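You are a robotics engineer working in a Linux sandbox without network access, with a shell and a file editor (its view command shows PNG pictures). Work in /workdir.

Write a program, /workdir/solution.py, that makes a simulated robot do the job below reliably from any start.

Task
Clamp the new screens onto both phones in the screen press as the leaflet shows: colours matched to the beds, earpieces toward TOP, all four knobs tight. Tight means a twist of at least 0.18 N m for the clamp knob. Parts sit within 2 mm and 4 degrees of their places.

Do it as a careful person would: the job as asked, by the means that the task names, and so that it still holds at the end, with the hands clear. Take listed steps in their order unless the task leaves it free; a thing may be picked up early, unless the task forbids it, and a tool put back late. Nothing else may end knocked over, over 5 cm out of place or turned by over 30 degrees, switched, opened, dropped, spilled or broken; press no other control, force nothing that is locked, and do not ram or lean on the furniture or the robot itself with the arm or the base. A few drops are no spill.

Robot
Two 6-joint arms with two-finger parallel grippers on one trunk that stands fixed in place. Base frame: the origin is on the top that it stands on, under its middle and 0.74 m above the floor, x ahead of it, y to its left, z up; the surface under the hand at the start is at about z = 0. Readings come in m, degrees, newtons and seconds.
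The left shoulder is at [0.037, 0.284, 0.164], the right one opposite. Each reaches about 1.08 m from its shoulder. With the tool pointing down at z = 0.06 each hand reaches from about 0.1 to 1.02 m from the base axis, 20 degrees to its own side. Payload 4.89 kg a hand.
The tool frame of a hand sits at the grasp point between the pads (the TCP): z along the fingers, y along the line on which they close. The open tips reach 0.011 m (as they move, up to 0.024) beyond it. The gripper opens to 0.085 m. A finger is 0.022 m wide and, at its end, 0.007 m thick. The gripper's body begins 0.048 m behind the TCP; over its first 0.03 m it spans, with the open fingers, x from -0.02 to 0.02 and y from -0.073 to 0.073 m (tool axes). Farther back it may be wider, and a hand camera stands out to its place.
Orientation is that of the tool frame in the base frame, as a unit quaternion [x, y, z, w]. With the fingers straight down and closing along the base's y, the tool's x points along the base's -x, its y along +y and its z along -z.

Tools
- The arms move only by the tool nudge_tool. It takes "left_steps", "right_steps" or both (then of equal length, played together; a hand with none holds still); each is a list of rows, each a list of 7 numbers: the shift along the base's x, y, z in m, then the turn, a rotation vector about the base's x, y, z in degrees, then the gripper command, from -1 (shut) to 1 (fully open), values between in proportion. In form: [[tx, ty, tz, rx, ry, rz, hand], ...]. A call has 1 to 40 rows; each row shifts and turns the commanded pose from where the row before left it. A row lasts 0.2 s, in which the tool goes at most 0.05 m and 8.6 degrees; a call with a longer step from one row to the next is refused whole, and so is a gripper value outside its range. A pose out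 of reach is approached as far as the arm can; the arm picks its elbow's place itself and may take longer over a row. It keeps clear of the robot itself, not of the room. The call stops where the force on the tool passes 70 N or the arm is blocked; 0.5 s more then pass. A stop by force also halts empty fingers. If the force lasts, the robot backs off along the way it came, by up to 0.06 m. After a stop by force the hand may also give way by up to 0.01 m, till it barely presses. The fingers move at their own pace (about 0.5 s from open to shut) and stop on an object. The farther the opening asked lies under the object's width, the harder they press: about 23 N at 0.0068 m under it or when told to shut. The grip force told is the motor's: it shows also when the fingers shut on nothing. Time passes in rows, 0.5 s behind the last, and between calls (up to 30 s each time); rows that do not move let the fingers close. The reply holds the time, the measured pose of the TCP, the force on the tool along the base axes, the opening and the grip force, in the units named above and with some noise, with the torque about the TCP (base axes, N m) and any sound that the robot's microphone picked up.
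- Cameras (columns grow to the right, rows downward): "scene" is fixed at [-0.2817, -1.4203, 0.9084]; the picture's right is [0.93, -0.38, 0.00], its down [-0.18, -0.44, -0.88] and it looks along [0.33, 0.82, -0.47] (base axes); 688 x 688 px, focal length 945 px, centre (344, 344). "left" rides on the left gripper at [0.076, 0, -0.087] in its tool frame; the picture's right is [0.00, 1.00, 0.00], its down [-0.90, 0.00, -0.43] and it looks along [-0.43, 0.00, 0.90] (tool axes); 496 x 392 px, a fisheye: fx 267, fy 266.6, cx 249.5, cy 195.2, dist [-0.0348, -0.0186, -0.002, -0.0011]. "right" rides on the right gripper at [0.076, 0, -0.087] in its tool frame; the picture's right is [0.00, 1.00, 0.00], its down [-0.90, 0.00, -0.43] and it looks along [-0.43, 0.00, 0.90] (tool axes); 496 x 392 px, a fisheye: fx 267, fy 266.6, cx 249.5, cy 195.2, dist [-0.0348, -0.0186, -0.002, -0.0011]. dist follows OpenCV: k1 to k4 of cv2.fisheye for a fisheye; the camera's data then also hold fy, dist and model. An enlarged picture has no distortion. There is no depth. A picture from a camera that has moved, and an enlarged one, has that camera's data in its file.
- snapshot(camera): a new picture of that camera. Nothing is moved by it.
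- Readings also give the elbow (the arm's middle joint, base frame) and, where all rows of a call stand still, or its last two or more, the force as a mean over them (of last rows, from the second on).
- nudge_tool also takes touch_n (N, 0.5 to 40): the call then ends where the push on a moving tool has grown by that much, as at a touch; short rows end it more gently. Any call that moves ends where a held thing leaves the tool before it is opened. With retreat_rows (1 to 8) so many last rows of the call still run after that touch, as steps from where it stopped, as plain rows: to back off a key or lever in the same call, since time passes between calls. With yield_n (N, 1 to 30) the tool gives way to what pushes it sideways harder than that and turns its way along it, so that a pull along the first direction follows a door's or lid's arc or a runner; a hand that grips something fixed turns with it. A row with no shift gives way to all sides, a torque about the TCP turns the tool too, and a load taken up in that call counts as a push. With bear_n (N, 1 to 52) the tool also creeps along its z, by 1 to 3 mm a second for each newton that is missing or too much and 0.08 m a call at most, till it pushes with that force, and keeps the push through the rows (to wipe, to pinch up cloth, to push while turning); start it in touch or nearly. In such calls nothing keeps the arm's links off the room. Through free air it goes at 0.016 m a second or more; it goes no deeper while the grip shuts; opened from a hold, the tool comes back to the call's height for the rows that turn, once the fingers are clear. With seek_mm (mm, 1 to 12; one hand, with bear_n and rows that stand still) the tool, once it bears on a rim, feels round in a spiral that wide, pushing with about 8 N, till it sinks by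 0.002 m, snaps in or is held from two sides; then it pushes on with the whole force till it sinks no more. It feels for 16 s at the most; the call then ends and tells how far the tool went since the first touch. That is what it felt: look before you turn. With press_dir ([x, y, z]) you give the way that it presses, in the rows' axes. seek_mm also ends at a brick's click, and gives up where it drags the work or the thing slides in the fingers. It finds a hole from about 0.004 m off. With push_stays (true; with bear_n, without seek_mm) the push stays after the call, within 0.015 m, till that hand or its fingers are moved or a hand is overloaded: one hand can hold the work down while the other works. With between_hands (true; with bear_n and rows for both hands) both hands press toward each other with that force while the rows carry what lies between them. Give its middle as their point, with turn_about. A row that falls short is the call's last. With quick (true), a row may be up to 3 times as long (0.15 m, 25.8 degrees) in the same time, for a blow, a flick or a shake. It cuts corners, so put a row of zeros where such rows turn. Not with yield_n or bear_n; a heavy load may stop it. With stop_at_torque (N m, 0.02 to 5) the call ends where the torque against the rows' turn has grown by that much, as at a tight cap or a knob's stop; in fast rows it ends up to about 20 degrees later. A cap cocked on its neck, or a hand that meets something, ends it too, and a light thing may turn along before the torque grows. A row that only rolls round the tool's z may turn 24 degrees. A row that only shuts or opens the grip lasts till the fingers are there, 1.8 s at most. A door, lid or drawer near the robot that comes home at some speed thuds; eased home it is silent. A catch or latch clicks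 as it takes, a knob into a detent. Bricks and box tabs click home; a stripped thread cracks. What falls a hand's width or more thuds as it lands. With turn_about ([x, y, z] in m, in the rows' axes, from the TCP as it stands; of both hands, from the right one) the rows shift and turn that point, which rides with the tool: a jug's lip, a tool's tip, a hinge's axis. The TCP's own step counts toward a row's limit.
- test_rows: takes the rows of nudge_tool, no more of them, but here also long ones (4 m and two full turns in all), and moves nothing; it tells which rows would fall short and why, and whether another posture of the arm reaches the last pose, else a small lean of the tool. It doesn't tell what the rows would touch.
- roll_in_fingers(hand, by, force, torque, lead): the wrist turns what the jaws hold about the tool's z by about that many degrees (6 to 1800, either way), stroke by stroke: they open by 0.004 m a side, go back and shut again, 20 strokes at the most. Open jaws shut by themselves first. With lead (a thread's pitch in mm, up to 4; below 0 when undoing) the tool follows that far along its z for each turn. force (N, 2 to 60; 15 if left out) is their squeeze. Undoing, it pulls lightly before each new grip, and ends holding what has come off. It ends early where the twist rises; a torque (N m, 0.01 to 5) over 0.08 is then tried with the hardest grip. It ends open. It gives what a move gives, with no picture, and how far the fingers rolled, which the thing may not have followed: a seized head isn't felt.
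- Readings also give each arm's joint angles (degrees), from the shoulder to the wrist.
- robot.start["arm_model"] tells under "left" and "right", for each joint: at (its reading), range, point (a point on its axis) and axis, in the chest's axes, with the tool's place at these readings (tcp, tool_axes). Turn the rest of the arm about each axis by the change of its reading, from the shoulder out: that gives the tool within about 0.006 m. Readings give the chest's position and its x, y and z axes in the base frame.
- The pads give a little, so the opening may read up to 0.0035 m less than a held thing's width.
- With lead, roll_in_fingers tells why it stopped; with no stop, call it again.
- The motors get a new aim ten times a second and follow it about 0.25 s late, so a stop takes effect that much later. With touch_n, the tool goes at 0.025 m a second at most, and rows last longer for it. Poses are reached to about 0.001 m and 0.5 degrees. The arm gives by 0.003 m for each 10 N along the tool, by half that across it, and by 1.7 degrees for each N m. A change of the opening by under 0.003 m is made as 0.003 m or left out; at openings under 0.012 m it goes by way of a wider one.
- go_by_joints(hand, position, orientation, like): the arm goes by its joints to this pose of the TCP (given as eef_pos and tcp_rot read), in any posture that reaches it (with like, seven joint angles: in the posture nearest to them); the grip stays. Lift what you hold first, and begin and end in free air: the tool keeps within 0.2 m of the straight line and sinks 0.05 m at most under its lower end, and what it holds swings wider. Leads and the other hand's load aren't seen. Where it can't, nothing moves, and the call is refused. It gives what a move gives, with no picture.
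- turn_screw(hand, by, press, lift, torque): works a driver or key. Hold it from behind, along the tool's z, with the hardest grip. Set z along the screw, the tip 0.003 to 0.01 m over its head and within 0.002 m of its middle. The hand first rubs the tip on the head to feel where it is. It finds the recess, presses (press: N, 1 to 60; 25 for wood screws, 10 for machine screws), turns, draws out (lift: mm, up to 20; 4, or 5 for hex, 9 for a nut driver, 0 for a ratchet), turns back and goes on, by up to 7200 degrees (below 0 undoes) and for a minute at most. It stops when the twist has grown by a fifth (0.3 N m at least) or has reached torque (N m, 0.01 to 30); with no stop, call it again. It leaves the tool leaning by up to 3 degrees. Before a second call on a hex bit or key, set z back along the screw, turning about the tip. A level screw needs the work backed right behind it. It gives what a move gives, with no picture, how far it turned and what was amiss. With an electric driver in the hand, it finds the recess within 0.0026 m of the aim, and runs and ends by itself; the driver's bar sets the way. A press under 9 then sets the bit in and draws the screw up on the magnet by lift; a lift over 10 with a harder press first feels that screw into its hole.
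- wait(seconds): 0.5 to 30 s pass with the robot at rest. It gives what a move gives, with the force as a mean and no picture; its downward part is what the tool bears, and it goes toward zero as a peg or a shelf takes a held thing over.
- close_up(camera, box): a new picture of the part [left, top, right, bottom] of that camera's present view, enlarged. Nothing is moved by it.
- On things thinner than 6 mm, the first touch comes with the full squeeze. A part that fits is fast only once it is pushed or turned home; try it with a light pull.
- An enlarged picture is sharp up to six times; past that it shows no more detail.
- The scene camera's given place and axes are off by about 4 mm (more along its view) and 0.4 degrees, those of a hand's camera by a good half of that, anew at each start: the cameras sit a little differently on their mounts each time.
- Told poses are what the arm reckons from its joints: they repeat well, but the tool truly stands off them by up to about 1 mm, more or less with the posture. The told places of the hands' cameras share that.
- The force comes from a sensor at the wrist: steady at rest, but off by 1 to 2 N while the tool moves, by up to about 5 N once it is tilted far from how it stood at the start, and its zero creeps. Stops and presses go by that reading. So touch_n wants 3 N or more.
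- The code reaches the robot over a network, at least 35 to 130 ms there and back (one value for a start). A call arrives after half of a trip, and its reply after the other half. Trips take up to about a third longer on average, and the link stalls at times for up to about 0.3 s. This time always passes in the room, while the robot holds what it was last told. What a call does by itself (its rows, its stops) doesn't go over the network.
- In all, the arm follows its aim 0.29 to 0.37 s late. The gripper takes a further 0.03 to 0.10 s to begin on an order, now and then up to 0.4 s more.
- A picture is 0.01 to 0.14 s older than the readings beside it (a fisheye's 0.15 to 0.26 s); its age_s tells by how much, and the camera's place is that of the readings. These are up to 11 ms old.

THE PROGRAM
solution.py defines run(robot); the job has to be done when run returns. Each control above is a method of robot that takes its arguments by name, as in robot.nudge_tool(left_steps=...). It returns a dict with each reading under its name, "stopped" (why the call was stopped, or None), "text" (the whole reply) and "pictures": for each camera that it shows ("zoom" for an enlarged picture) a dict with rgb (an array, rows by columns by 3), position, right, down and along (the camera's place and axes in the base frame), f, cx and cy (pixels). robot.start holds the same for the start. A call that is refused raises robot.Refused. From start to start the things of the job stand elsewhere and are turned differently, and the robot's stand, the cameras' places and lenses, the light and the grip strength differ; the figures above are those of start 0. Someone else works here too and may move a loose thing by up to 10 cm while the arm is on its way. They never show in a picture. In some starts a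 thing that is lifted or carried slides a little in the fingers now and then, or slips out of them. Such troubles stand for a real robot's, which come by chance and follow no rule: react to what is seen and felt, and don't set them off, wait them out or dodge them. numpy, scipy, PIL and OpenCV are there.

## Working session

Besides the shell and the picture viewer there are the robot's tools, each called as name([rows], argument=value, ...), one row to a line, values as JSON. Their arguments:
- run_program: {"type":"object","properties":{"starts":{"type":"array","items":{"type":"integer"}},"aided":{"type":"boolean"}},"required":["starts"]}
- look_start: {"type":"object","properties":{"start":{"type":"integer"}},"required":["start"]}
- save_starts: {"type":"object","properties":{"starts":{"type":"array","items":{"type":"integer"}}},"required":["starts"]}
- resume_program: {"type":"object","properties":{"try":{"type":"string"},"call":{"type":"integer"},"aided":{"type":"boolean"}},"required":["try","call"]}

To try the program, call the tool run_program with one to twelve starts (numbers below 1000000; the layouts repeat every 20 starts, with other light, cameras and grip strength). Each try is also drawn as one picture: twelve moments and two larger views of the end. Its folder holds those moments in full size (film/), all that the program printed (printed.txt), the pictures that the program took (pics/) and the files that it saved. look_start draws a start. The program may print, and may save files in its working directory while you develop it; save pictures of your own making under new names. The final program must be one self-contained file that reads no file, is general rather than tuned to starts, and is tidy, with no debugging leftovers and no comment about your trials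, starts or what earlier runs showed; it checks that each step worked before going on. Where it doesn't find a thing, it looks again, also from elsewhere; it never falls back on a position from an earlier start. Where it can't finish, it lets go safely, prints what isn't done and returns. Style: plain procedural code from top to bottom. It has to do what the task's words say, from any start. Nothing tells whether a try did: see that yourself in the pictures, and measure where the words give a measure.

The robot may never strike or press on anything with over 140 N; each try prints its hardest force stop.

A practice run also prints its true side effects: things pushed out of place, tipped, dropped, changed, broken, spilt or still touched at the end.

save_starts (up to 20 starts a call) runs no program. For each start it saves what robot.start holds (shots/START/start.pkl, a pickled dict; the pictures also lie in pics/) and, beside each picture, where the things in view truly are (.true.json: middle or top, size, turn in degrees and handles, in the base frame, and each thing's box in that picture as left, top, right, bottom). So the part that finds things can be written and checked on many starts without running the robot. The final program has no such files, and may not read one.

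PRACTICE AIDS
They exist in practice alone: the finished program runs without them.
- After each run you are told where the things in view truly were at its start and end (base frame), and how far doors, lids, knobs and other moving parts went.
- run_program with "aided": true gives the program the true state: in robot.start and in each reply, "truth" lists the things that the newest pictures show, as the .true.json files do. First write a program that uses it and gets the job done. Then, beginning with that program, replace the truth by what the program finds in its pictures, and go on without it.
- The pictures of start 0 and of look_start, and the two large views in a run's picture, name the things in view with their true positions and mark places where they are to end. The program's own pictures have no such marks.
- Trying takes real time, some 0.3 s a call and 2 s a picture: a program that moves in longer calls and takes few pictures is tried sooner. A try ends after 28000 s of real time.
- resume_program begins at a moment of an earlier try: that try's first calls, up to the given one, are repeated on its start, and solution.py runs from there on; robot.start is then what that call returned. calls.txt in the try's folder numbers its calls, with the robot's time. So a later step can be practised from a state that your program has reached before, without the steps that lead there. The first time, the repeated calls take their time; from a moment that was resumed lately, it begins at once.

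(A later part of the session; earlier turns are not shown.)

```bash
cd /workdir; cat dev/src/30_vision.py dev/src/40_find.py
```

```text
# ---------------------------------------------------------------- outlines

def segment(start, end, spacing=0.003):
    """An outline is an array of short strokes, each a pair of points. These lie along a line."""
    span = np.subtract(end, start)
    points = np.linspace(start, end, int(norm(span) / spacing) + 2)
    return np.stack([points, points + 1e-4 * span / norm(span)], 1)


def rectangle(length, width, corner, x=0.0, y=0.0, z=0.0, spacing=0.003):
    a, b = length / 2, width / 2
    sides = [segment((corner - a, s * b, 0), (a - corner, s * b, 0), spacing) for s in (-1, 1)]
    ends = [segment((s * a, corner - b, 0), (s * a, b - corner, 0), spacing / 1.5) for s in (-1, 1)]
    return np.vstack(sides + ends) + (x, y, z)


def circle(radius, x=0.0, z=0.0, count=22):
    turns = np.arange(count)[:, None] * 2 * np.pi / count + (0, 1e-4 / radius)
    return np.stack([radius * np.cos(turns), radius * np.sin(turns), 0 * turns], -1) + (x, 0, z)


@lru_cache
def edges_of(kind, colour=None):
    """The edges on top of a thing, in its frame; of a knob, all of them."""
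    if kind == "beds":
        return np.vstack([rectangle(*size, 0.006, y=side * BED_Y, spacing=0.005)
                          for side in (-1, 1) for size in ((0.112, 0.048), (0.088, 0.034))])
    if kind == "knob":
        return np.vstack([circle(DRUM_RADIUS, z=z, count=44) for z in (0, -DRUM_HEIGHT)]
                         + [circle(BOSS_RADIUS, z=z) for z in (-DRUM_HEIGHT, -SIZE[kind][2])]
                         + [circle(0.003, z=-SIZE[kind][2], count=12)])
    if kind == "bar":
        return np.vstack([rectangle(0.1896, 0.0156, 0.001, spacing=0.004), circle(0.004, -STUD_X), circle(0.004, STUD_X)])
    edges = [rectangle(0.124, 0.057, 0.009)]
    if kind == "body":
        edges += [rectangle(0.009, 0.038, 0.002, -0.0495), rectangle(0.058, 0.038, 0.002, -0.010),
                  rectangle(0.1167, 0.0498, 0.008, spacing=0.006), rectangle(0.1183, 0.0512, 0.008, spacing=0.006)]
    if kind == "screen":
        edges += [rectangle(0.009, 0.013, 0.0015, 0.0425, -0.0185, spacing=0.001)]
    if kind == "screen" and colour == "white":
        edges += [rectangle(0.098, 0.051, 0.003, -0.001, spacing=0.005)]
    return np.vstack(edges)


def outline(thing, view):
    """The edges of a thing that a camera sees, in the thing's frame."""
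    kind, edges = thing["kind"], edges_of(thing["kind"], thing["colour"])
    if kind == "bar" and tilt(thing["pose"]) > 45:
        return apply(BAR_FLANK, rectangle(0.1896, 0.0096, 0.001, spacing=0.004))
    if kind != "knob":
        return edges
    eye, height = (inv(thing["pose"]) @ view["pose"])[:3, 3], SIZE[kind][2]
    aside = np.cross(eye, (0, 0, 1)) / (norm(eye[:2]) + 1e-9)
    flanks = ((DRUM_RADIUS, -0.001, 0.001 - DRUM_HEIGHT), (BOSS_RADIUS, -0.001 - DRUM_HEIGHT, 0.001 - height))
    edges = np.vstack([edges] + [segment((0, 0, high), (0, 0, low), 0.002) + side * radius * aside
                                 for radius, high, low in flanks for side in (-1, 1)])
    rays = (eye - edges[:, 0]) / norm(eye - edges[:, 0], axis=1)[:, None]
    x, y, z = (edges[:, 0] + rays * np.arange(0.001, 0.03, 0.001)[:, None, None]).T
    inside = np.hypot(x, y) < np.where(z > -DRUM_HEIGHT, DRUM_RADIUS, BOSS_RADIUS) - 0.0002
    hidden = (inside & (z < 0) & (z > -height)).any(1)
    end_on = np.abs((rays * (edges[:, 1] - edges[:, 0])).sum(1)) > 0.9e-4
    return edges[~hidden & ~end_on]


# ---------------------------------------------------------------- finding outlines in pictures

def project(view, points):
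    """The pixels of points in the base frame, for a plain lens or a fisheye."""
    local = apply(inv(view["pose"]), points)
    x, y, z = local[..., 0], local[..., 1], local[..., 2]
    if "dist" in view:
        aside = np.hypot(x, y) + 1e-12
        angle = np.minimum(np.arctan2(aside, z), 1.4)
        scale = angle * np.polyval([*view["dist"][::-1], 1], angle ** 2) / aside
    else:
        scale = 1 / np.maximum(z, 1e-3)
    return np.stack([view["cx"] + view["f"] * scale * x, view["cy"] + view["f"] * scale * y], -1)


def sample(image, pixels):
    """The colours at these pixels; NaN outside the picture."""
    return cv2.remap(image, pixels.astype(np.float32), None, cv2.INTER_LINEAR, borderValue=(np.nan,) * 3)


def square(middle, half, step):
    """A grid of cells on a level plane round a pose: its first cell's position, its step and its width in cells."""
    return middle[:3, 3] - (half, half, 0), step, next_fast_len(int(2 * half / step))


def flatten(view, grid):
    """A picture as it lies on a grid."""
    origin, step, count = grid
    rows, columns = np.indices((count, count))
    points = origin + step * np.dstack([columns, rows, 0 * rows])
    blur = max(0.5, 0.4 * step * view["f"] / norm(points.mean((0, 1)) - view["pose"][:3, 3]))
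    return sample(cv2.GaussianBlur(view["rgb"], (0, 0), blur), project(view, points))


def edge_spectrum(image):
    """The spectrum of an image's edges, each with its direction and little of its contrast."""
    dy, dx = np.gradient(image, axis=(0, 1))
    xx, yy, xy = (dx * dx).sum(2), (dy * dy).sum(2), (dx * dy).sum(2)
    field = np.nan_to_num(np.dstack([yy - xx, -2 * xy]) / (xx + yy + 25)[..., None])
    return fft2(cv2.GaussianBlur(field, (0, 0), 0.8) @ np.array([1, 1j], np.complex64))


def match(spectrum, edges, step):
    """How well a flat outline follows an image's edges, for each shift by rows and columns."""
    columns, rows, _ = np.rint(edges[:, 0] / step).astype(int).T % len(spectrum)
    template = np.zeros_like(spectrum)
    np.add.at(template, (rows, columns), np.exp(2j * np.angle((edges[:, 1] - edges[:, 0]) @ (1, 1j, 0))))
    return ifft2(spectrum * fft2(template).conj()).real / len(edges)


def peaks(scores, grid, yaws, least):
    """The peaks in some score maps on a grid, one map for each yaw: (score, pose), best first."""
    origin, step, _ = grid
    best, turn = np.max(scores, 0), np.argmax(scores, 0)
    cells = np.argwhere((best >= least) & (best == maximum_filter(best, int(0.02 / step))))
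    found = [(best[row, column], frame(*origin + (column * step, row * step, 0), yaws[turn[row, column]]))
             for row, column in cells]
    return sorted(found, key=lambda place: -place[0])


def search(image, grid, edges, yaws, least):
    """The places in a flattened picture where an outline follows its edges."""
    spectrum = edge_spectrum(image)
    return peaks([match(spectrum, apply(frame(yaw=yaw), edges), grid[1]) for yaw in yaws], grid, yaws, least)


def align(views, thing, guesses):
    """Shifts each guess at a thing's pose, level and by up to 25 mm, to where all pictures bear it out best."""
    step = 0.0007 if thing["kind"] == "knob" else 0.0015
    cells, spectra, found = int(0.025 / step), {}, []
    for guess in guesses:
        level = round(guess[2, 3] / 0.006) * 0.006
        grid = square(frame(*guesses[0][:2, 3], level), SIZE[thing["kind"]][0] / 2 + 0.035, step)
        if level not in spectra:
            spectra[level] = [edge_spectrum(flatten(view, grid)) for view in views]
        scores = 0
        for view, spectrum in zip(views, spectra[level]):
            eye = view["pose"][:3, 3]
            rays = apply(guess, outline(dict(thing, pose=guess), view)) - eye
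            scores += match(spectrum, eye + rays * (level - eye[2]) / rays[..., 2:] - grid[0], step) * np.sqrt(len(rays))
        window = np.roll(scores, (cells, cells), (0, 1))[:2 * cells + 1, :2 * cells + 1]
        row, column = np.unravel_index(window.argmax(), window.shape)
        found.append((window.max(), moved(guess, step * np.array([column - cells, row - cells, 0]))))
    return found


def find_edges(view, strokes, reach):
    """For each stroke: whether it is in the picture and whether an edge lies within reach across it,
    that edge's pixel and its normal in mm a pixel."""
    pixels, ahead = project(view, strokes).transpose(1, 0, 2)
    normal = (ahead - pixels)[:, ::-1] * (1, -1) / norm(ahead - pixels, axis=1)[:, None]
    scale = view["f"] / max(apply(inv(view["pose"]), strokes)[..., 2].mean(), 0.05)
    count = int(8 * reach * scale) + 8
    offsets = np.arange(-count - 24, count + 25) / 8
    profile = sample(view["rgb"], pixels[:, None] + normal[:, None] * offsets[:, None])
    slope = 8 * np.nan_to_num(norm(gaussian_filter1d(profile, 7, axis=1, order=1), axis=2))[:, 24:-24]
    offsets = offsets[24:-24]
    crest = (slope[:, 1:-1] > slope[:, :-2]) & (slope[:, 1:-1] >= slope[:, 2:]) & (slope[:, :-2] * slope[:, 2:] > 0)
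    merit = slope[:, 1:-1] * crest * (1 - 0.7 * (offsets[1:-1] / offsets[-1]) ** 2)
    pixels = pixels + normal * offsets[1:-1][merit.argmax(1), None]
    return np.isfinite(profile[:, count + 24, 0]), merit.max(1) > 3, pixels, 1000 * normal / scale


def adjust(model, thing, slack, reaches):
    """Fits a thing's outline to pictures. model turns a vector, of which slack gives the likely size, into
    the thing's pose and the views. Gives the vector, and how many strokes were found and how many missed."""
    def misfit(values):
        pose, views = model(values)
        return np.concatenate([((project(view, apply(pose, strokes[:, 0])) - pixels) * normal).sum(1)[good]
                               for view, strokes, (_, good, pixels, normal) in zip(views, outlines, found)])

    def cost(values):
        miss = misfit(values) / (250 * reach)
        return np.r_[np.sign(miss) * np.sqrt(np.log1p(miss ** 2)) * 0.4, values / slack]

    values = np.zeros(len(slack))
    for reach in reaches:
        pose, views = model(values)
        outlines = [outline(dict(thing, pose=pose), view) for view in views]
        found = [find_edges(view, apply(pose, strokes), reach) for view, strokes in zip(views, outlines)]
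        values = least_squares(cost, values, x_scale=slack, max_nfev=15).x
    hits = np.sum(np.abs(misfit(values)) < 500 * reaches[-1])
    return values, hits, sum(max(shown.sum(), len(shown) / 2) for shown, *_ in found) - hits


def measure(views, thing, guesses, slack, enough=1.0):
    """A thing's pose; None if the pictures don't show it. The first guess is the likeliest: it stands
    if more than the share enough of its outline is found."""
    likeliest, *others = align(views, thing, guesses)
    distance = np.mean([gap(view["pose"], guesses[0])[0] for view in views])
    fits, reaches = [], np.array([0.003, 0.0015, 0.001]) * max(1, distance / 0.17)
    for _, start in [likeliest] + sorted(others, key=lambda place: -place[0])[:24 if thing["kind"] == "knob" else 6]:
        def model(values):
            pivot = levelled(thing["kind"], start)
            return pivot @ small(values) @ inv(pivot) @ start, views

        values, hits, misses = adjust(model, thing, np.array(slack, float), reaches)
        fits.append((hits * (1 if fits else 1.04) - misses, hits / (hits + misses), model(values)[0]))
        if fits[0][1] > enough:
            break
    _, share, pose = max(fits, key=lambda fit: fit[0])
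    return pose if share > 0.6 else None


# ---------------------------------------------------------------- telling things apart

RED, GREEN, BLUE = (1, -1, 0), (-1, 2, -1), (-1, 0, 1)
YELLOW, COOL = (1, 1, -2), (-2, 1, 1)
MAT_COLOUR = np.array([0.667, 1, 0.83])


def patch(view, pose, x, y, length, width):
    """The colours on a rectangle in a thing's frame, one to a row."""
    xs, ys = np.meshgrid(x + np.linspace(-0.5, 0.5, 9) * length, y + np.linspace(-0.5, 0.5, 9) * width)
    return sample(view["rgb"], project(view, apply(pose, np.stack([xs, ys, 0 * xs], -1)))).reshape(-1, 3)


def hue_of(colours, hue):
    """How far colours lean toward a hue, whatever their brightness."""
    return colours @ np.array(hue) / (colours.sum(-1) + 10)


def tint(colours, hue, percentile=50):
    return np.percentile(hue_of(colours, hue), percentile)


def is_mat(colours):
    return (hue_of(colours, GREEN) > 0.135) & (colours.mean(-1) > 45)


def white_balance(views):
    """The gains for red, green and blue that take a camera's cast out of the mat's colour."""
    colours = np.vstack([MAT_COLOUR] + [view["rgb"][is_mat(view["rgb"])] for view in views])
    return np.float32(MAT_COLOUR / np.median(colours / colours[:, 1:2], 0))


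def balanced(view, gains):
    return dict(view, rgb=np.minimum(view["rgb"] * gains, 255 * gains.min()))


def identify_slab(view, pose):
    """Which of the phone-sized parts lies at a pose, turned so that x points to its earpiece; or None."""
    face, middle = patch(view, pose, 0, 0, 0.11, 0.045), patch(view, pose, -0.01, 0, 0.04, 0.03)
    if tint(face, RED, 15) > 0.1:
        return dict(kind="pad", colour=None, pose=pose)
    if not abs(tint(middle, COOL)) < 0.22:
        return None
    for turned in (pose, pose @ frame(yaw=180)):
        blue_strip = tint(patch(view, turned, -0.0495, 0, 0.012, 0.03), BLUE, 75) - tint(middle, BLUE)
        yellow_strip = tint(patch(view, turned, 0.017, 0, 0.01, 0.03), YELLOW, 85) - tint(middle, YELLOW)
        if blue_strip > 0.06 and yellow_strip > 0.1:
            rim = np.median([patch(view, turned, -0.01, side * 0.022, 0.05, 0.001) for side in (-1, 1)])
            return dict(kind="body", colour="white" if rim > 1.1 * np.median(middle) else "black", pose=turned)
        label, beside = (tint(patch(view, turned, 0.0425, y, 0.007, 0.01), GREEN, 60) for y in (-0.0185, 0.0185))
        if label > 0.1 and label - beside > 0.1:
            ends = min(np.median(patch(view, turned, x, 0, 0.004, 0.036)) for x in (-0.057, 0.057))
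            white = ends > max(110, 1.6 * np.percentile(patch(view, turned, 0, 0, 0.09, 0.04).mean(1), 10))
            return dict(kind="screen", colour="white" if white else "black", pose=turned)
    dark, light = np.percentile(face.mean(1), (5, 95))
    if dark > max(90, 0.5 * light) and abs(tint(face, COOL)) < 0.13:
        return dict(kind="plate", colour=None, pose=pose)
    return None


def is_bar(view, pose):
    """Whether brass or its glare runs along a pose, and stands out from what is beside it and beyond its ends."""
    core = frame(*apply(pose, (0, 0, -SIZE["bar"][2] / 2)), *angles(pose)[:2])
    along = patch(view, core, 0, 0, 0.15, 0.004)
    around = [patch(view, core, 0, y, 0.15, 0.004) for y in (-0.022, 0.022)]
    around += [patch(view, core, x, 0, 0.006, 0.024) for x in (-0.109, 0.109)]
    brass = tint(along, YELLOW, 75)
    if brass > 0.2 and np.median(along[:, 0]) > 110 and tint(along, RED) < 0.15 and tint(along, COOL, 85) < 0.05:
        return not any(tint(area, YELLOW, 80) > 0.6 * brass for area in around)
    return np.median(along) > 200 and all(tint(area, COOL, 20) > 0.1 for area in around)


def is_knob(view, pose):
    """Whether a spot has the green mat or a blue rest all round it."""
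    return tint(sample(view["rgb"], project(view, apply(pose, circle(0.026, count=32)))), COOL, 10) > 0.1


def identify(view, kind, pose):
    """What lies at a pose that has this kind's shape; or None."""
    if kind in SLABS:
        return identify_slab(view, pose)
    return dict(kind=kind, colour=None, pose=pose) if (is_bar if kind == "bar" else is_knob)(view, pose) else None


def spot_shapes(view, kind, grid, least):
    """The places in a picture that have this kind's shape, with its top near a grid: (score, pose), best first."""
    image = flatten(view, grid)
    if kind != "knob":
        shape = edges_of("pad") if kind in SLABS else rectangle(0.19, 0.0155, 0.001)
        return search(image, grid, shape, range(0, 180, 4 if kind in SLABS else 2), least)
    greys = [~((hue_of(image, COOL) > 0.1) | (image.mean(2) > limit)) for limit in np.geomspace(20, 170, 10)]
    radius = grid[1] * np.hypot(*np.mgrid[-10:11, -10:11])
    core, ring = radius < 0.011, (radius > 0.022) & (radius < 0.029)
    blobs = [cv2.filter2D(grey.astype(float), -1, core / core.sum() - ring / ring.sum()) for grey in greys]
    return peaks(blobs, grid, [0] * len(blobs), least)


def distinct(things, distance):
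    """Those of some things that don't lie close to one before them."""
    kept = []
    for thing in things:
        if all(apart(thing["pose"], other["pose"]) > distance for other in kept):
            kept.append(thing)
    return kept


def find_things(views):
    """The loose things in some survey pictures, as most of these have them; the best attested first."""
    sightings = []
    for view, (kind, top) in product(views, (("pad", 0.016), ("bar", 0.01), ("knob", 0.014))):
        places = spot_shapes(view, kind, square(raised(view["aim"], top), 0.36, 0.003), 0.6)
        named = [dict(thing, score=score) for score, pose in places if (thing := identify(view, kind, pose))]
        sightings += distinct(named, 0.4 * SIZE[kind][0])
    for thing in sightings:
        thing["votes"] = sum(seen["score"] ** 4 for seen in like(thing, sightings) if apart(seen["pose"], thing["pose"]) < 0.015)
    return distinct(sorted(sightings, key=lambda thing: -thing["votes"] - thing["score"]), 0.027)


def postures(kind, aslant):
    """The ways in which a thing may lie, from a level pose that is about right."""
    if kind == "knob":
        steps = {0: 360, 22: 30, 46: 10, 68: 30, 90: 10, 112: 30, 135: 30, 158: 30, 180: 360}
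        return [frame(yaw=yaw, pitch=pitch) for pitch, step in steps.items() for yaw in range(0, 360, step)]
    if kind == "bar":
        ways = ((-3, -1.5, 0, 1.5, 3), (0, -4, 4, -9, 9, -15, 15) if aslant else (0,), (0, 90))
    elif aslant:
        ways = ((-3, 0, 3, 177, 180, 183), (0, -7, 7, -15, 15, -25, 25), (0, -12, 12, -25, 25))
    else:
        ways = ((-4, -2, 0, 2, 4), (0,), (0,))
    return [frame(0, 0, 0, *way) for way in product(*ways)]


def examine(views, thing, lost=False):
    """A thing that should lie about at its pose, as some pictures show it; None if it isn't there.
    One that was lost or has moved must be known by its marks; else it is enough that nothing speaks against it."""
    kind, expected = thing["kind"], thing["pose"]
    guesses = [lying(kind, levelled(kind, expected) @ posture, support)
               for posture in postures(kind, lost) for support in SUPPORTS]
    pose = measure(views, thing, [expected] + guesses, (5, 5, 3, 0.1 if kind == "bar" else 3, 3, 5))
    if pose is None:
        return None
    if kind == "knob":
        turn = (bearing(pose[:, 2]), tilt(pose)) if 10 < tilt(pose) < 170 else (0, 180 * (tilt(pose) > 90))
        return dict(thing, pose=frame(*pose[:3, 3], *turn))
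    named = list(filter(None, (identify(view, kind, pose) for view in views)))
    if not (named or lost) and close(pose, expected, 0.01, 6):
        return dict(thing, pose=pose)
    return next(iter(like(thing, named)), None)


def find_near(views, part, spot):
    """A part of this sort that isn't known yet, however it lies, in pictures of a spot; or None."""
    kind, rough = part["kind"], []
    for view, support in product(views, SUPPORTS[::2]):
        for score, pose in spot_shapes(view, kind, square(frame(*spot[:2, 3], support + 0.008), 0.28, 0.003), 0.35):
            named = like(part, filter(None, [identify(view, kind, pose)]))
            rough.append(dict(part, pose=pose, score=score + 0.5 * len(named) - apart(pose, spot)))
    for thing in distinct(sorted(rough, key=lambda thing: -thing["score"]), 0.02)[:14]:
        seen = examine(views, thing, lost=True)
        if seen and all(apart(seen["pose"], known["pose"]) > 0.012 for known in like(part, NOW["loose"] + NOW["placed"])):
            return seen
    return None


def find_beds(views):
    """The rough pose of the press's beds, but for which end is TOP; or None."""
    found = []
    for view in views:
        grid = square(raised(view["aim"], BED_Z), 0.36, 0.003)
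        found += search(flatten(view, grid), grid, edges_of("beds"), range(-90, 90, 4), 0.7)
    return max(found, key=lambda place: place[0])[1] if found else None


def find_mat(views):
    """Where the bare green mat shows: a mask and its grid."""
    mat, grid = 0, square(frame(0.35, 0.05), 0.8, 0.004)
    for view in views:
        mat = mat | cv2.morphologyEx(is_mat(flatten(view, grid)).astype(np.uint8), cv2.MORPH_OPEN, np.ones((4, 4)))
    return mat, grid


def find_room(mat, grid):
    """From the mat's outline: the x of the back wall, the y of the left wall and the leaflet's foot."""
    origin, step, _ = grid
    back, left = origin[:2] + step * np.array([np.flatnonzero(mat.sum(axis) > 0.15 / step)[-1] for axis in (0, 1)])
    ends = (-LEAFLET_WIDTH / 2, LEAFLET_WIDTH / 2)
    foot = np.vstack([segment(*((0, y, 0) for y in ends), 0.0053)] + [segment((0.002, y, 0), (0.06, y, 0), 0.002) for y in ends])
    found = search(255 * mat[..., None].astype(np.float32), grid, foot, range(-20, 21), 0.5)
    return back, left, next((pose for _, pose in found if back - 0.4 < pose[0, 3] < back - 0.1), None)


def read_beds(view, beds):
    """The pose of the beds with x toward their TOP mark, and the side on which the white bed lies."""
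    def unevenness(end):
        return sum(patch(view, beds, end * 0.0505, side * BED_Y, 0.005, 0.016).mean(1).std() for side in (-1, 1))

    if unevenness(-1) > unevenness(1):
        beds = beds @ frame(yaw=180)
    return beds, max((-1, 1), key=lambda side: np.median(patch(view, beds, 0, side * BED_Y, 0.08, 0.028)))
```

```bash
cd /workdir; cat dev/src/50_survey.py; sed -n 1,200p dev/src/60_job.py
```

```text
# ---------------------------------------------------------------- looking round

def begin(robot):
    """Notes what the robot tells of itself and parks both arms."""
    note(robot.start)
    lens = robot.start["pictures"]
    NOW.update(lens=lens, mount={hand: inv(tool(hand)) @ camera_pose(lens[hand]) for hand in HANDS},
               base={hand: np.array(robot.start["arm_model"][hand]["point"][0][:2]) for hand in HANDS},
               aim={hand: tool(hand) for hand in HANDS}, opening=dict.fromkeys(HANDS, FULL_OPEN),
               correction=dict.fromkeys(HANDS, np.eye(4)), gains=dict.fromkeys(HANDS, np.ones(3, np.float32)),
               beds={}, working=None, surveys=0, loose=[], placed=[], missed=[], failed=[], blocked=[],
               room=[block(frame(0.6, 0, 0.3), 1, 2, 0.3)])
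    NOW["parked"] = {hand: arm_spheres(hand, stations(hand)[-1]) for hand in HANDS}
    for hand in HANDS:
        pass_through(robot, hand, [raised(tool(hand), 0.06), *stations(hand)])


def survey(robot):
    """Pictures of the whole table. Each survey looks from other places than the one before."""
    views, variant = [], (0, 1, -1)[NOW["surveys"] % 3]
    NOW["surveys"] += 1
    for hand in sorted(HANDS, key=lambda hand: hand != NOW["working"]):
        use(robot, hand)
        if rise(robot, hand):
            set_opening(robot, hand, FULL_OPEN)
        own = []
        for y, twists in ((0.05, (-135, -45, 45, 135)), (0.31, (135, 45, -45, -135))):
            spot = frame(0.35 + 0.02 * variant, SIDE[hand] * y + 0.04, 0.42)
            for twist in twists:
                above = spot @ frame(yaw=to_polar(hand, spot @ DOWN)[0] + twist + 20 * variant)
                if travel(robot, hand, above @ DOWN):
                    aim = above @ frame(0.095, 0, -0.42)
                    own.append(dict(look(robot, hand, corners(aim, 0.55, 0.55)), aim=frame(*aim[:3, 3])))
        gains = white_balance(own)
        NOW["gains"][hand] = NOW["gains"][hand] * gains
        views += [balanced(view, gains) for view in own]
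    return views


def list_loose(views):
    """Adds to the loose things that are known: of each sort the best attested, as many as are needed."""
    def near(thing, poses):
        return any(apart(thing["pose"], pose) < 0.03 for pose in poses)

    NOW["mat"] = find_mat(views)
    for thing in sorted(find_things(views), key=lambda thing: near(thing, NOW["missed"])):
        x, y = (inv(NOW["leaflet"]) @ thing["pose"])[:2, 3]
        printed = x > 0 and abs(y) < LEAFLET_WIDTH / 2
        known = [other["pose"] for other in like(thing, NOW["loose"] + NOW["placed"])]
        needed = 4 if thing["kind"] == "knob" else 1 if thing["colour"] else 2
        if len(known) < needed and not (near(thing, known) or printed or on_press(thing["pose"])):
            NOW["loose"].append(thing)


def look_near(robot, part, spot):
    """Looks for a part round a spot, from several sides, and notes it if it is found."""
    middle = frame(*spot[:2, 3], 0.02)
    for hand in (NOW["working"], OTHER[NOW["working"]]):
        use(robot, hand)
        views, swing = [], to_polar(hand, middle @ DOWN)[0]
        for lean, twist in product((-10, -35, 35), (-135, -45, 45, 135, 90, 0, -90)):
            pose = middle @ frame(yaw=swing + twist, pitch=lean) @ frame(0.03, 0, 0.22) @ DOWN
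            if len(views) < 4 and travel(robot, hand, pose):
                set_opening(robot, hand, FULL_OPEN)
                views.append(look(robot, hand, corners(middle, 0.3, 0.3)))
        if len(views) > 1:
            NOW["loose"] += filter(None, [find_near(views, part, spot)])
            return


def fixtures(back, left):
    """The fixed obstacles: table, walls, leaflet, the robot's mast and the press with its pins and studs."""
    press, sheet = NOW["press"], NOW["leaflet"] @ frame(pitch=-LEAFLET_SLOPE) @ frame(LEAFLET_LENGTH / 2)
    blocks = [block(frame(z=-0.003), 3, 3, 0.1), block(frame(back + 0.1, 0, 2), 0.2, 3, 2),
              block(frame(0, left + 0.1, 2), 3, 0.2, 2), block(sheet, LEAFLET_LENGTH, LEAFLET_WIDTH, 0.2, 0.008),
              block(frame(z=0.06), 0, 0, 0.06, 0.055), block(raised(press, PRESS_SIZE[2]), *PRESS_SIZE)]
    posts = [(x, y, PIN_TOP) for x, y in PINS] + [(STUD_X, 0, STUD_TOP)]
    spots = {(a * x, b * y + side * BED_Y, top) for x, y, top in posts for a, b, side in product((-1, 1), repeat=3)}
    return blocks + [block(press @ frame(x, y, top - 0.003), 0, 0, top, 0.003) for x, y, top in spots]


def calibrate(robot, hand, rough):
    """Looks at the empty beds from many sides. That tells where they are for this arm, and how its camera sits."""
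    use(robot, hand)
    swing = to_polar(hand, rough @ DOWN)[0]
    middle = frame(*rough[:3, 3], swing)
    spots = [frame(z=0.24), frame(z=0.12, yaw=-150), frame(z=0.12, yaw=-75), frame(z=0.12, yaw=75), frame(z=0.12, yaw=150),
             frame(0, 0.06, 0.14), frame(0, -0.06, 0.14), frame(0.06, 0, 0.14), frame(0.05, 0, 0.13, pitch=25)]
    views = [look(robot, hand, corners(rough, 0.135, 0.16)) for spot in spots if travel(robot, hand, middle @ spot @ DOWN)]
    if len(views) < 5:
        return False

    def model(values):
        return (rough @ small([*values[6:9], 0, 0, values[9]]),
                [dict(view, pose=view["pose"] @ small(values[:6])) for view in views])

    slack = np.array([2, 2, 2, 0.3, 0.3, 0.3, 20, 20, 1, 10])
    values, hits, misses = adjust(model, dict(kind="beds", colour=None), slack, (0.006, 0.003, 0.0015, 0.001))
    if hits < 4 * misses:
        return False
    beds, views = model(values)
    NOW["correction"][hand] = small(values[:6])
    NOW["beds"][hand], NOW["white_side"] = read_beds(views[0], beds)
    return True


def get_bearings(robot):
    """Finds the press, the room and the parts."""
    views = []
    for _ in range(3):
        views += survey(robot)
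        beds, (back, left, NOW["leaflet"]) = find_beds(views), find_room(*find_mat(views))
        if beds is None or NOW["leaflet"] is None:
            continue
        NOW["press"] = raised(beds, -BED_Z)
        NOW["room"] = fixtures(back, left)
        list_loose(views)
        if all(hand in NOW["beds"] or calibrate(robot, hand, beds) for hand in (NOW["working"], OTHER[NOW["working"]])):
            NOW["press"] = raised(NOW["beds"][NOW["working"]], -BED_Z)
            NOW["room"] = fixtures(back, left)
            return
    raise RuntimeError("the press and its leaflet were not found")



# ---------------------------------------------------------------- choosing a hold

def on_end(pose):
    """Whether a knob stands about upright or upside down."""
    return abs(tilt(pose) - 90) > 65


def upper_face(thing):
    """Where to grip a thing as it lies: a frame on top of it, and how far below that the finger tips go."""
    kind, pose = thing["kind"], thing["pose"]
    if kind == "knob":
        upright = -180 * (tilt(pose) > 90) if on_end(pose) else -tilt(pose)
        top = pose @ frame(z=-DRUM_HEIGHT / 2, pitch=upright) @ frame(z=DRUM_HEIGHT / 2)
        return top, min(GRIP_DEPTH[kind], top[2, 3] - bottom(kind, pose) - 0.001)
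    if kind == "bar" and tilt(pose) > 45:
        return pose @ BAR_FLANK, GRIP_DEPTH[kind] / 2
    return pose, min(GRIP_DEPTH[kind], max(pose[2, 3] - 0.0005, SIZE[kind][2] - 0.0005))


def holds(thing):
    """The ways to hold a thing, each with a cost: the tool's pose in the thing's frame. The tool may lean
    about the line on which the fingers close, to reach what lies close to an arm's foot or has fallen over."""
    kind, (top, depth) = thing["kind"], upper_face(thing)
    turns = range(0, 360, 30) if kind == "knob" and on_end(thing["pose"]) else (0, 180)
    offsets = {"knob": (0,), "bar": (0, 20, -20, 45, -45, 70, -70, 90, -90)}.get(kind, (0, 12, -12, 24, -24, 42, -42))
    corner = 0.004 if kind == "knob" else 0.008
    for turn, lean, offset in product(turns, (0, 15, -15, 30, -30, 45, -45), offsets):
        tip = frame(offset / 1000 - corner * np.sign(lean), 0, 0.011 * abs(np.sin(np.radians(lean))) - depth, pitch=lean)
        hold = inv(thing["pose"]) @ top @ frame(yaw=turn) @ tip @ frame(z=finger_reach(SIZE[kind][1])) @ DOWN
        yield np.hypot(lean, tilt(hold @ DOWN)) / 14 + (lean < 0) + abs(offset) / 8, hold


def alike(kind, pose):
    """The poses in which a thing lies just as it does in this one."""
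    turns = {"body": (0,), "screen": (0,), "knob": range(0, 360, 30)}.get(kind, (0, 180))
    return [pose @ frame(yaw=turn) for turn in turns]


def spare_places(thing, posture):
    """Poses on the bare mat where a thing can be set down for a new grip: first those from which
    it can be taken and turned upright, and of these the nearest."""
    kind, near = thing["kind"], thing["pose"]
    mat, (origin, step, _) = NOW["mat"]
    footprint = rectangle(SIZE[kind][0] + 0.02, SIZE[kind][1] + 0.04, 0, spacing=0.008)[:, 0]
    footprint = np.vstack([footprint, footprint / 2, footprint / 5])
    heading, blocks, places = bearing(near[:, 2 if kind == "knob" else 0]), obstacles(), []
    for turn in (0, -45, 45, -90, 90, -135, 135, 180):
        spots = [frame(x, y, 0.012, heading + turn) for x in np.arange(0.15, 0.55, 0.025) for y in np.arange(-0.4, 0.55, 0.025)]
        bare = []
        for spot in sorted(spots, key=lambda spot: apart(spot, near)):
            points = apply(spot, footprint)
            columns, rows, _ = np.rint((points - origin) / step).astype(int).T
            if (mat[rows, columns].all() and all(apart(spot, frame(*base)) > 0.22 for base in NOW["base"].values())
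                    and keeps_off(np.c_[points, np.zeros(len(points))], blocks, 0.012)):
                bare.append(dict(thing, pose=lying(kind, spot @ posture)))
        for there in distinct(bare, 0.1)[:4]:
            handy = any(tilt(hold @ DOWN) < MOST_LEAN and plan_fetch(hand, there, hold)
                        for (_, hold), hand in product(holds(there), HANDS))
            places.append((apart(there["pose"], near) + abs(turn) / 1000 - handy, there["pose"]))
    spins = range(0, 360, 30) if kind == "knob" and not on_end(posture) else (0,)
    return [place @ frame(yaw=spin) for _, place in sorted(places, key=lambda place: place[0]) for spin in spins]


def hovering(kind, place):
    """A thing's pose above its place, clear of the studs if that is on the press."""
    return lying(kind, place, STUD_TOP + 0.015 if on_press(place) else LIFT)


def lifted(thing, hold):
    """The tool's pose once it has lifted a thing: back the way it came, or straight up from between the pins."""
    return (raised if on_press(thing["pose"]) else backed)(thing["pose"] @ hold, LIFT)


def open_fingers(kind, hold):
    return hand_spheres(span(kind, inv(hold)) + PLAY)


def is_blocked(pose):
    """Whether the fingers have met something on their way down to about this pose."""
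    return any(apart(backed(pose, -0.02), backed(other, -0.02)) < 0.015 and abs(pose[:3, 1] @ other[:3, 1]) > 0.9
               for other in NOW["blocked"])


def plan_fetch(hand, thing, hold):
    """The free path on which the open fingers come down round a thing, and a little farther; or None."""
    gripped = thing["pose"] @ hold
    path = line(backed(gripped, LOOK_BACK + 0.02), backed(gripped, 0.02)) + line(backed(gripped, 0.02), gripped, 0.005)
    free = is_free(hand, path[::-1], open_fingers(thing["kind"], hold), obstacles(thing, 0.005), 0)
    return path + [backed(gripped, -0.004)] if free and not is_blocked(gripped) else None


def can_seat(hand, kind, hold, place, blocks, margin):
    """Whether the shut fingers can come down to a place, and the open ones leave it."""
    seated = place @ hold
    return (is_free(hand, line(backed(seated, LIFT), seated, 0.007)[::-1], open_fingers(kind, hold), blocks, margin)
            and is_free(hand, line(hovering(kind, place) @ hold, seated, 0.007),
                        hand_spheres(span(kind, inv(hold))), blocks, margin - 0.001))


def plan_carry(hand, thing, hold, place):
    """A free path on which a gripped thing gets to a place; or None."""
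    kind, blocks = thing["kind"], obstacles(but=thing)
    if not can_seat(hand, kind, hold, place, blocks, 0):
        return None
    above = hovering(kind, place) @ hold
    carry = next(routes(hand, lifted(thing, hold), above, load_spheres(kind, inv(hold)), blocks), None)
    return carry and carry + line(above, raised(place @ hold, -0.003))


def choose_hold(robot, thing, places):
    """The easiest hand, hold and place that the robot can do, with that hand ready; or None.
    places gives for each hand the poses that would do."""
    options = []
    for hand, (cost, hold) in product(HANDS, holds(thing)):
        gripped = thing["pose"] @ hold
        out, _, twist = to_polar(hand, gripped)[1:4]
        cost += 3 * sum(other == hand and close(pose, gripped, 0.008, 10) for other, pose in NOW["failed"])
        options.append((cost + 0.5 * (hand != NOW["working"]) + (out > 0.8) + abs(twist) / 300, hand, hold))
    for _, hand, hold in sorted(options, key=lambda option: option[0]):
        fetch = plan_fetch(hand, thing, hold)
        for place in places[hand] if fetch else []:
            carry = tilt(place @ hold @ DOWN) < MOST_LEAN and plan_carry(hand, thing, hold, place)
            if not carry:
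                continue
            use(robot, hand)
            set_opening(robot, hand, span(thing["kind"], inv(hold)) + PLAY)
            approach = next(routes(hand, NOW["aim"][hand], fetch[0], open_fingers(thing["kind"], hold), obstacles()), None)
            if not (approach and in_reach(robot, hand, approach, fetch)):
                break
            if in_reach(robot, hand, approach, fetch, carry):
                return hand, hold, place
    return None


def plan_shift(robot, thing, goal):
    """A hand, hold and place for a thing: its goal, else the mat for a new grip. A bar that lies on its
    side is set down aslant, to fall flat. A knob that lies upside down is put on its side, if need be by two steps."""
    kind = thing["kind"]
    goals = {hand: sorted(alike(kind, NOW["beds"][hand] @ goal), key=lambda place: gap(thing["pose"], place)[1])
             for hand in HANDS}
    choice = choose_hold(robot, thing, goals)
    for posture in [frame()] + {"bar": [frame(roll=42)], "knob": [frame(pitch=90), frame(pitch=180)]}.get(kind, []):
        choice = choice or choose_hold(robot, thing, dict.fromkeys(HANDS, spare_places(thing, posture)))
    return choice


# ---------------------------------------------------------------- picking up and putting down

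def holding(hand):
    return NOW["opening"][hand] == 0 and abs(NOW[hand + "_grip_width"] - NOW["span"]) < 0.004


def let_go(robot, hand):
    """Opens the fingers and draws them back."""
    set_opening(robot, hand, NOW["span"] + PLAY)
    slide(robot, hand, backed(NOW["aim"][hand], LIFT), 0.01)


def look_at(robot, hand, kind, pose):
    length, width, thickness = SIZE[kind]
    return look(robot, hand, corners(pose, length + 0.04, width + 0.04, thickness))


def sight(robot, hand, thing, gripped):
    """A thing that should lie about here, seen from two places behind the tool's pose; or None."""
    views = []
    for spots in ([frame(-0.03, side * 0.045, -0.11) for side in (1, -1)], [frame(z=-LOOK_BACK)]):
        if any(travel(robot, hand, gripped @ spot) for spot in spots):
            views.append(look_at(robot, hand, thing["kind"], thing["pose"]))
    return examine(views, thing) if views else None


def measure_grip(robot, hand, thing):
    """A held thing's pose in the tool's frame, where it may have slid, tipped or turned; None if it isn't seen."""
    view, before = look_at(robot, hand, thing["kind"], tool(hand) @ NOW["grip"]), DOWN @ NOW["grip"]
    pads = frame(z=0.004 - finger_reach(NOW["span"]))
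    turns, tips = (0, -3, 3, -6, 6) if thing["kind"] == "bar" else (0,), sorted(range(-40, 41, 4), key=abs)
    guesses = [pads @ frame(z=-sunk, yaw=turn, pitch=tip) @ inv(pads) @ before
               for sunk, turn, tip in product((0, 0.003, 0.006, 0.01, -0.003), turns, tips)]
    view = dict(view, pose=DOWN @ inv(tool(hand)) @ view["pose"])
    pose = measure([view], thing, guesses, (5, 1, 2, 1, 3, 2), 0.75 if thing["kind"] == "knob" else 0.85)
    return None if pose is None else DOWN @ pose


def grip(robot, hand, gripped):
    """Comes down along the open fingers, feeling for anything in their way, and shuts them. Tells whether they hold."""
    if settle(robot, hand, backed(gripped, 0.022)):
        arrived = slide(robot, hand, backed(NOW["aim"][hand], -0.022), 0.004, touch_n=5)
        if close(tool(hand), gripped, 0.0035, 3):
            if not arrived:
                slide(robot, hand, backed(NOW["aim"][hand], 0.0015))
            set_opening(robot, hand, 0)
        else:
            NOW["blocked"].append(gripped)
    if not holding(hand):
        let_go(robot, hand)
    return holding(hand)
```

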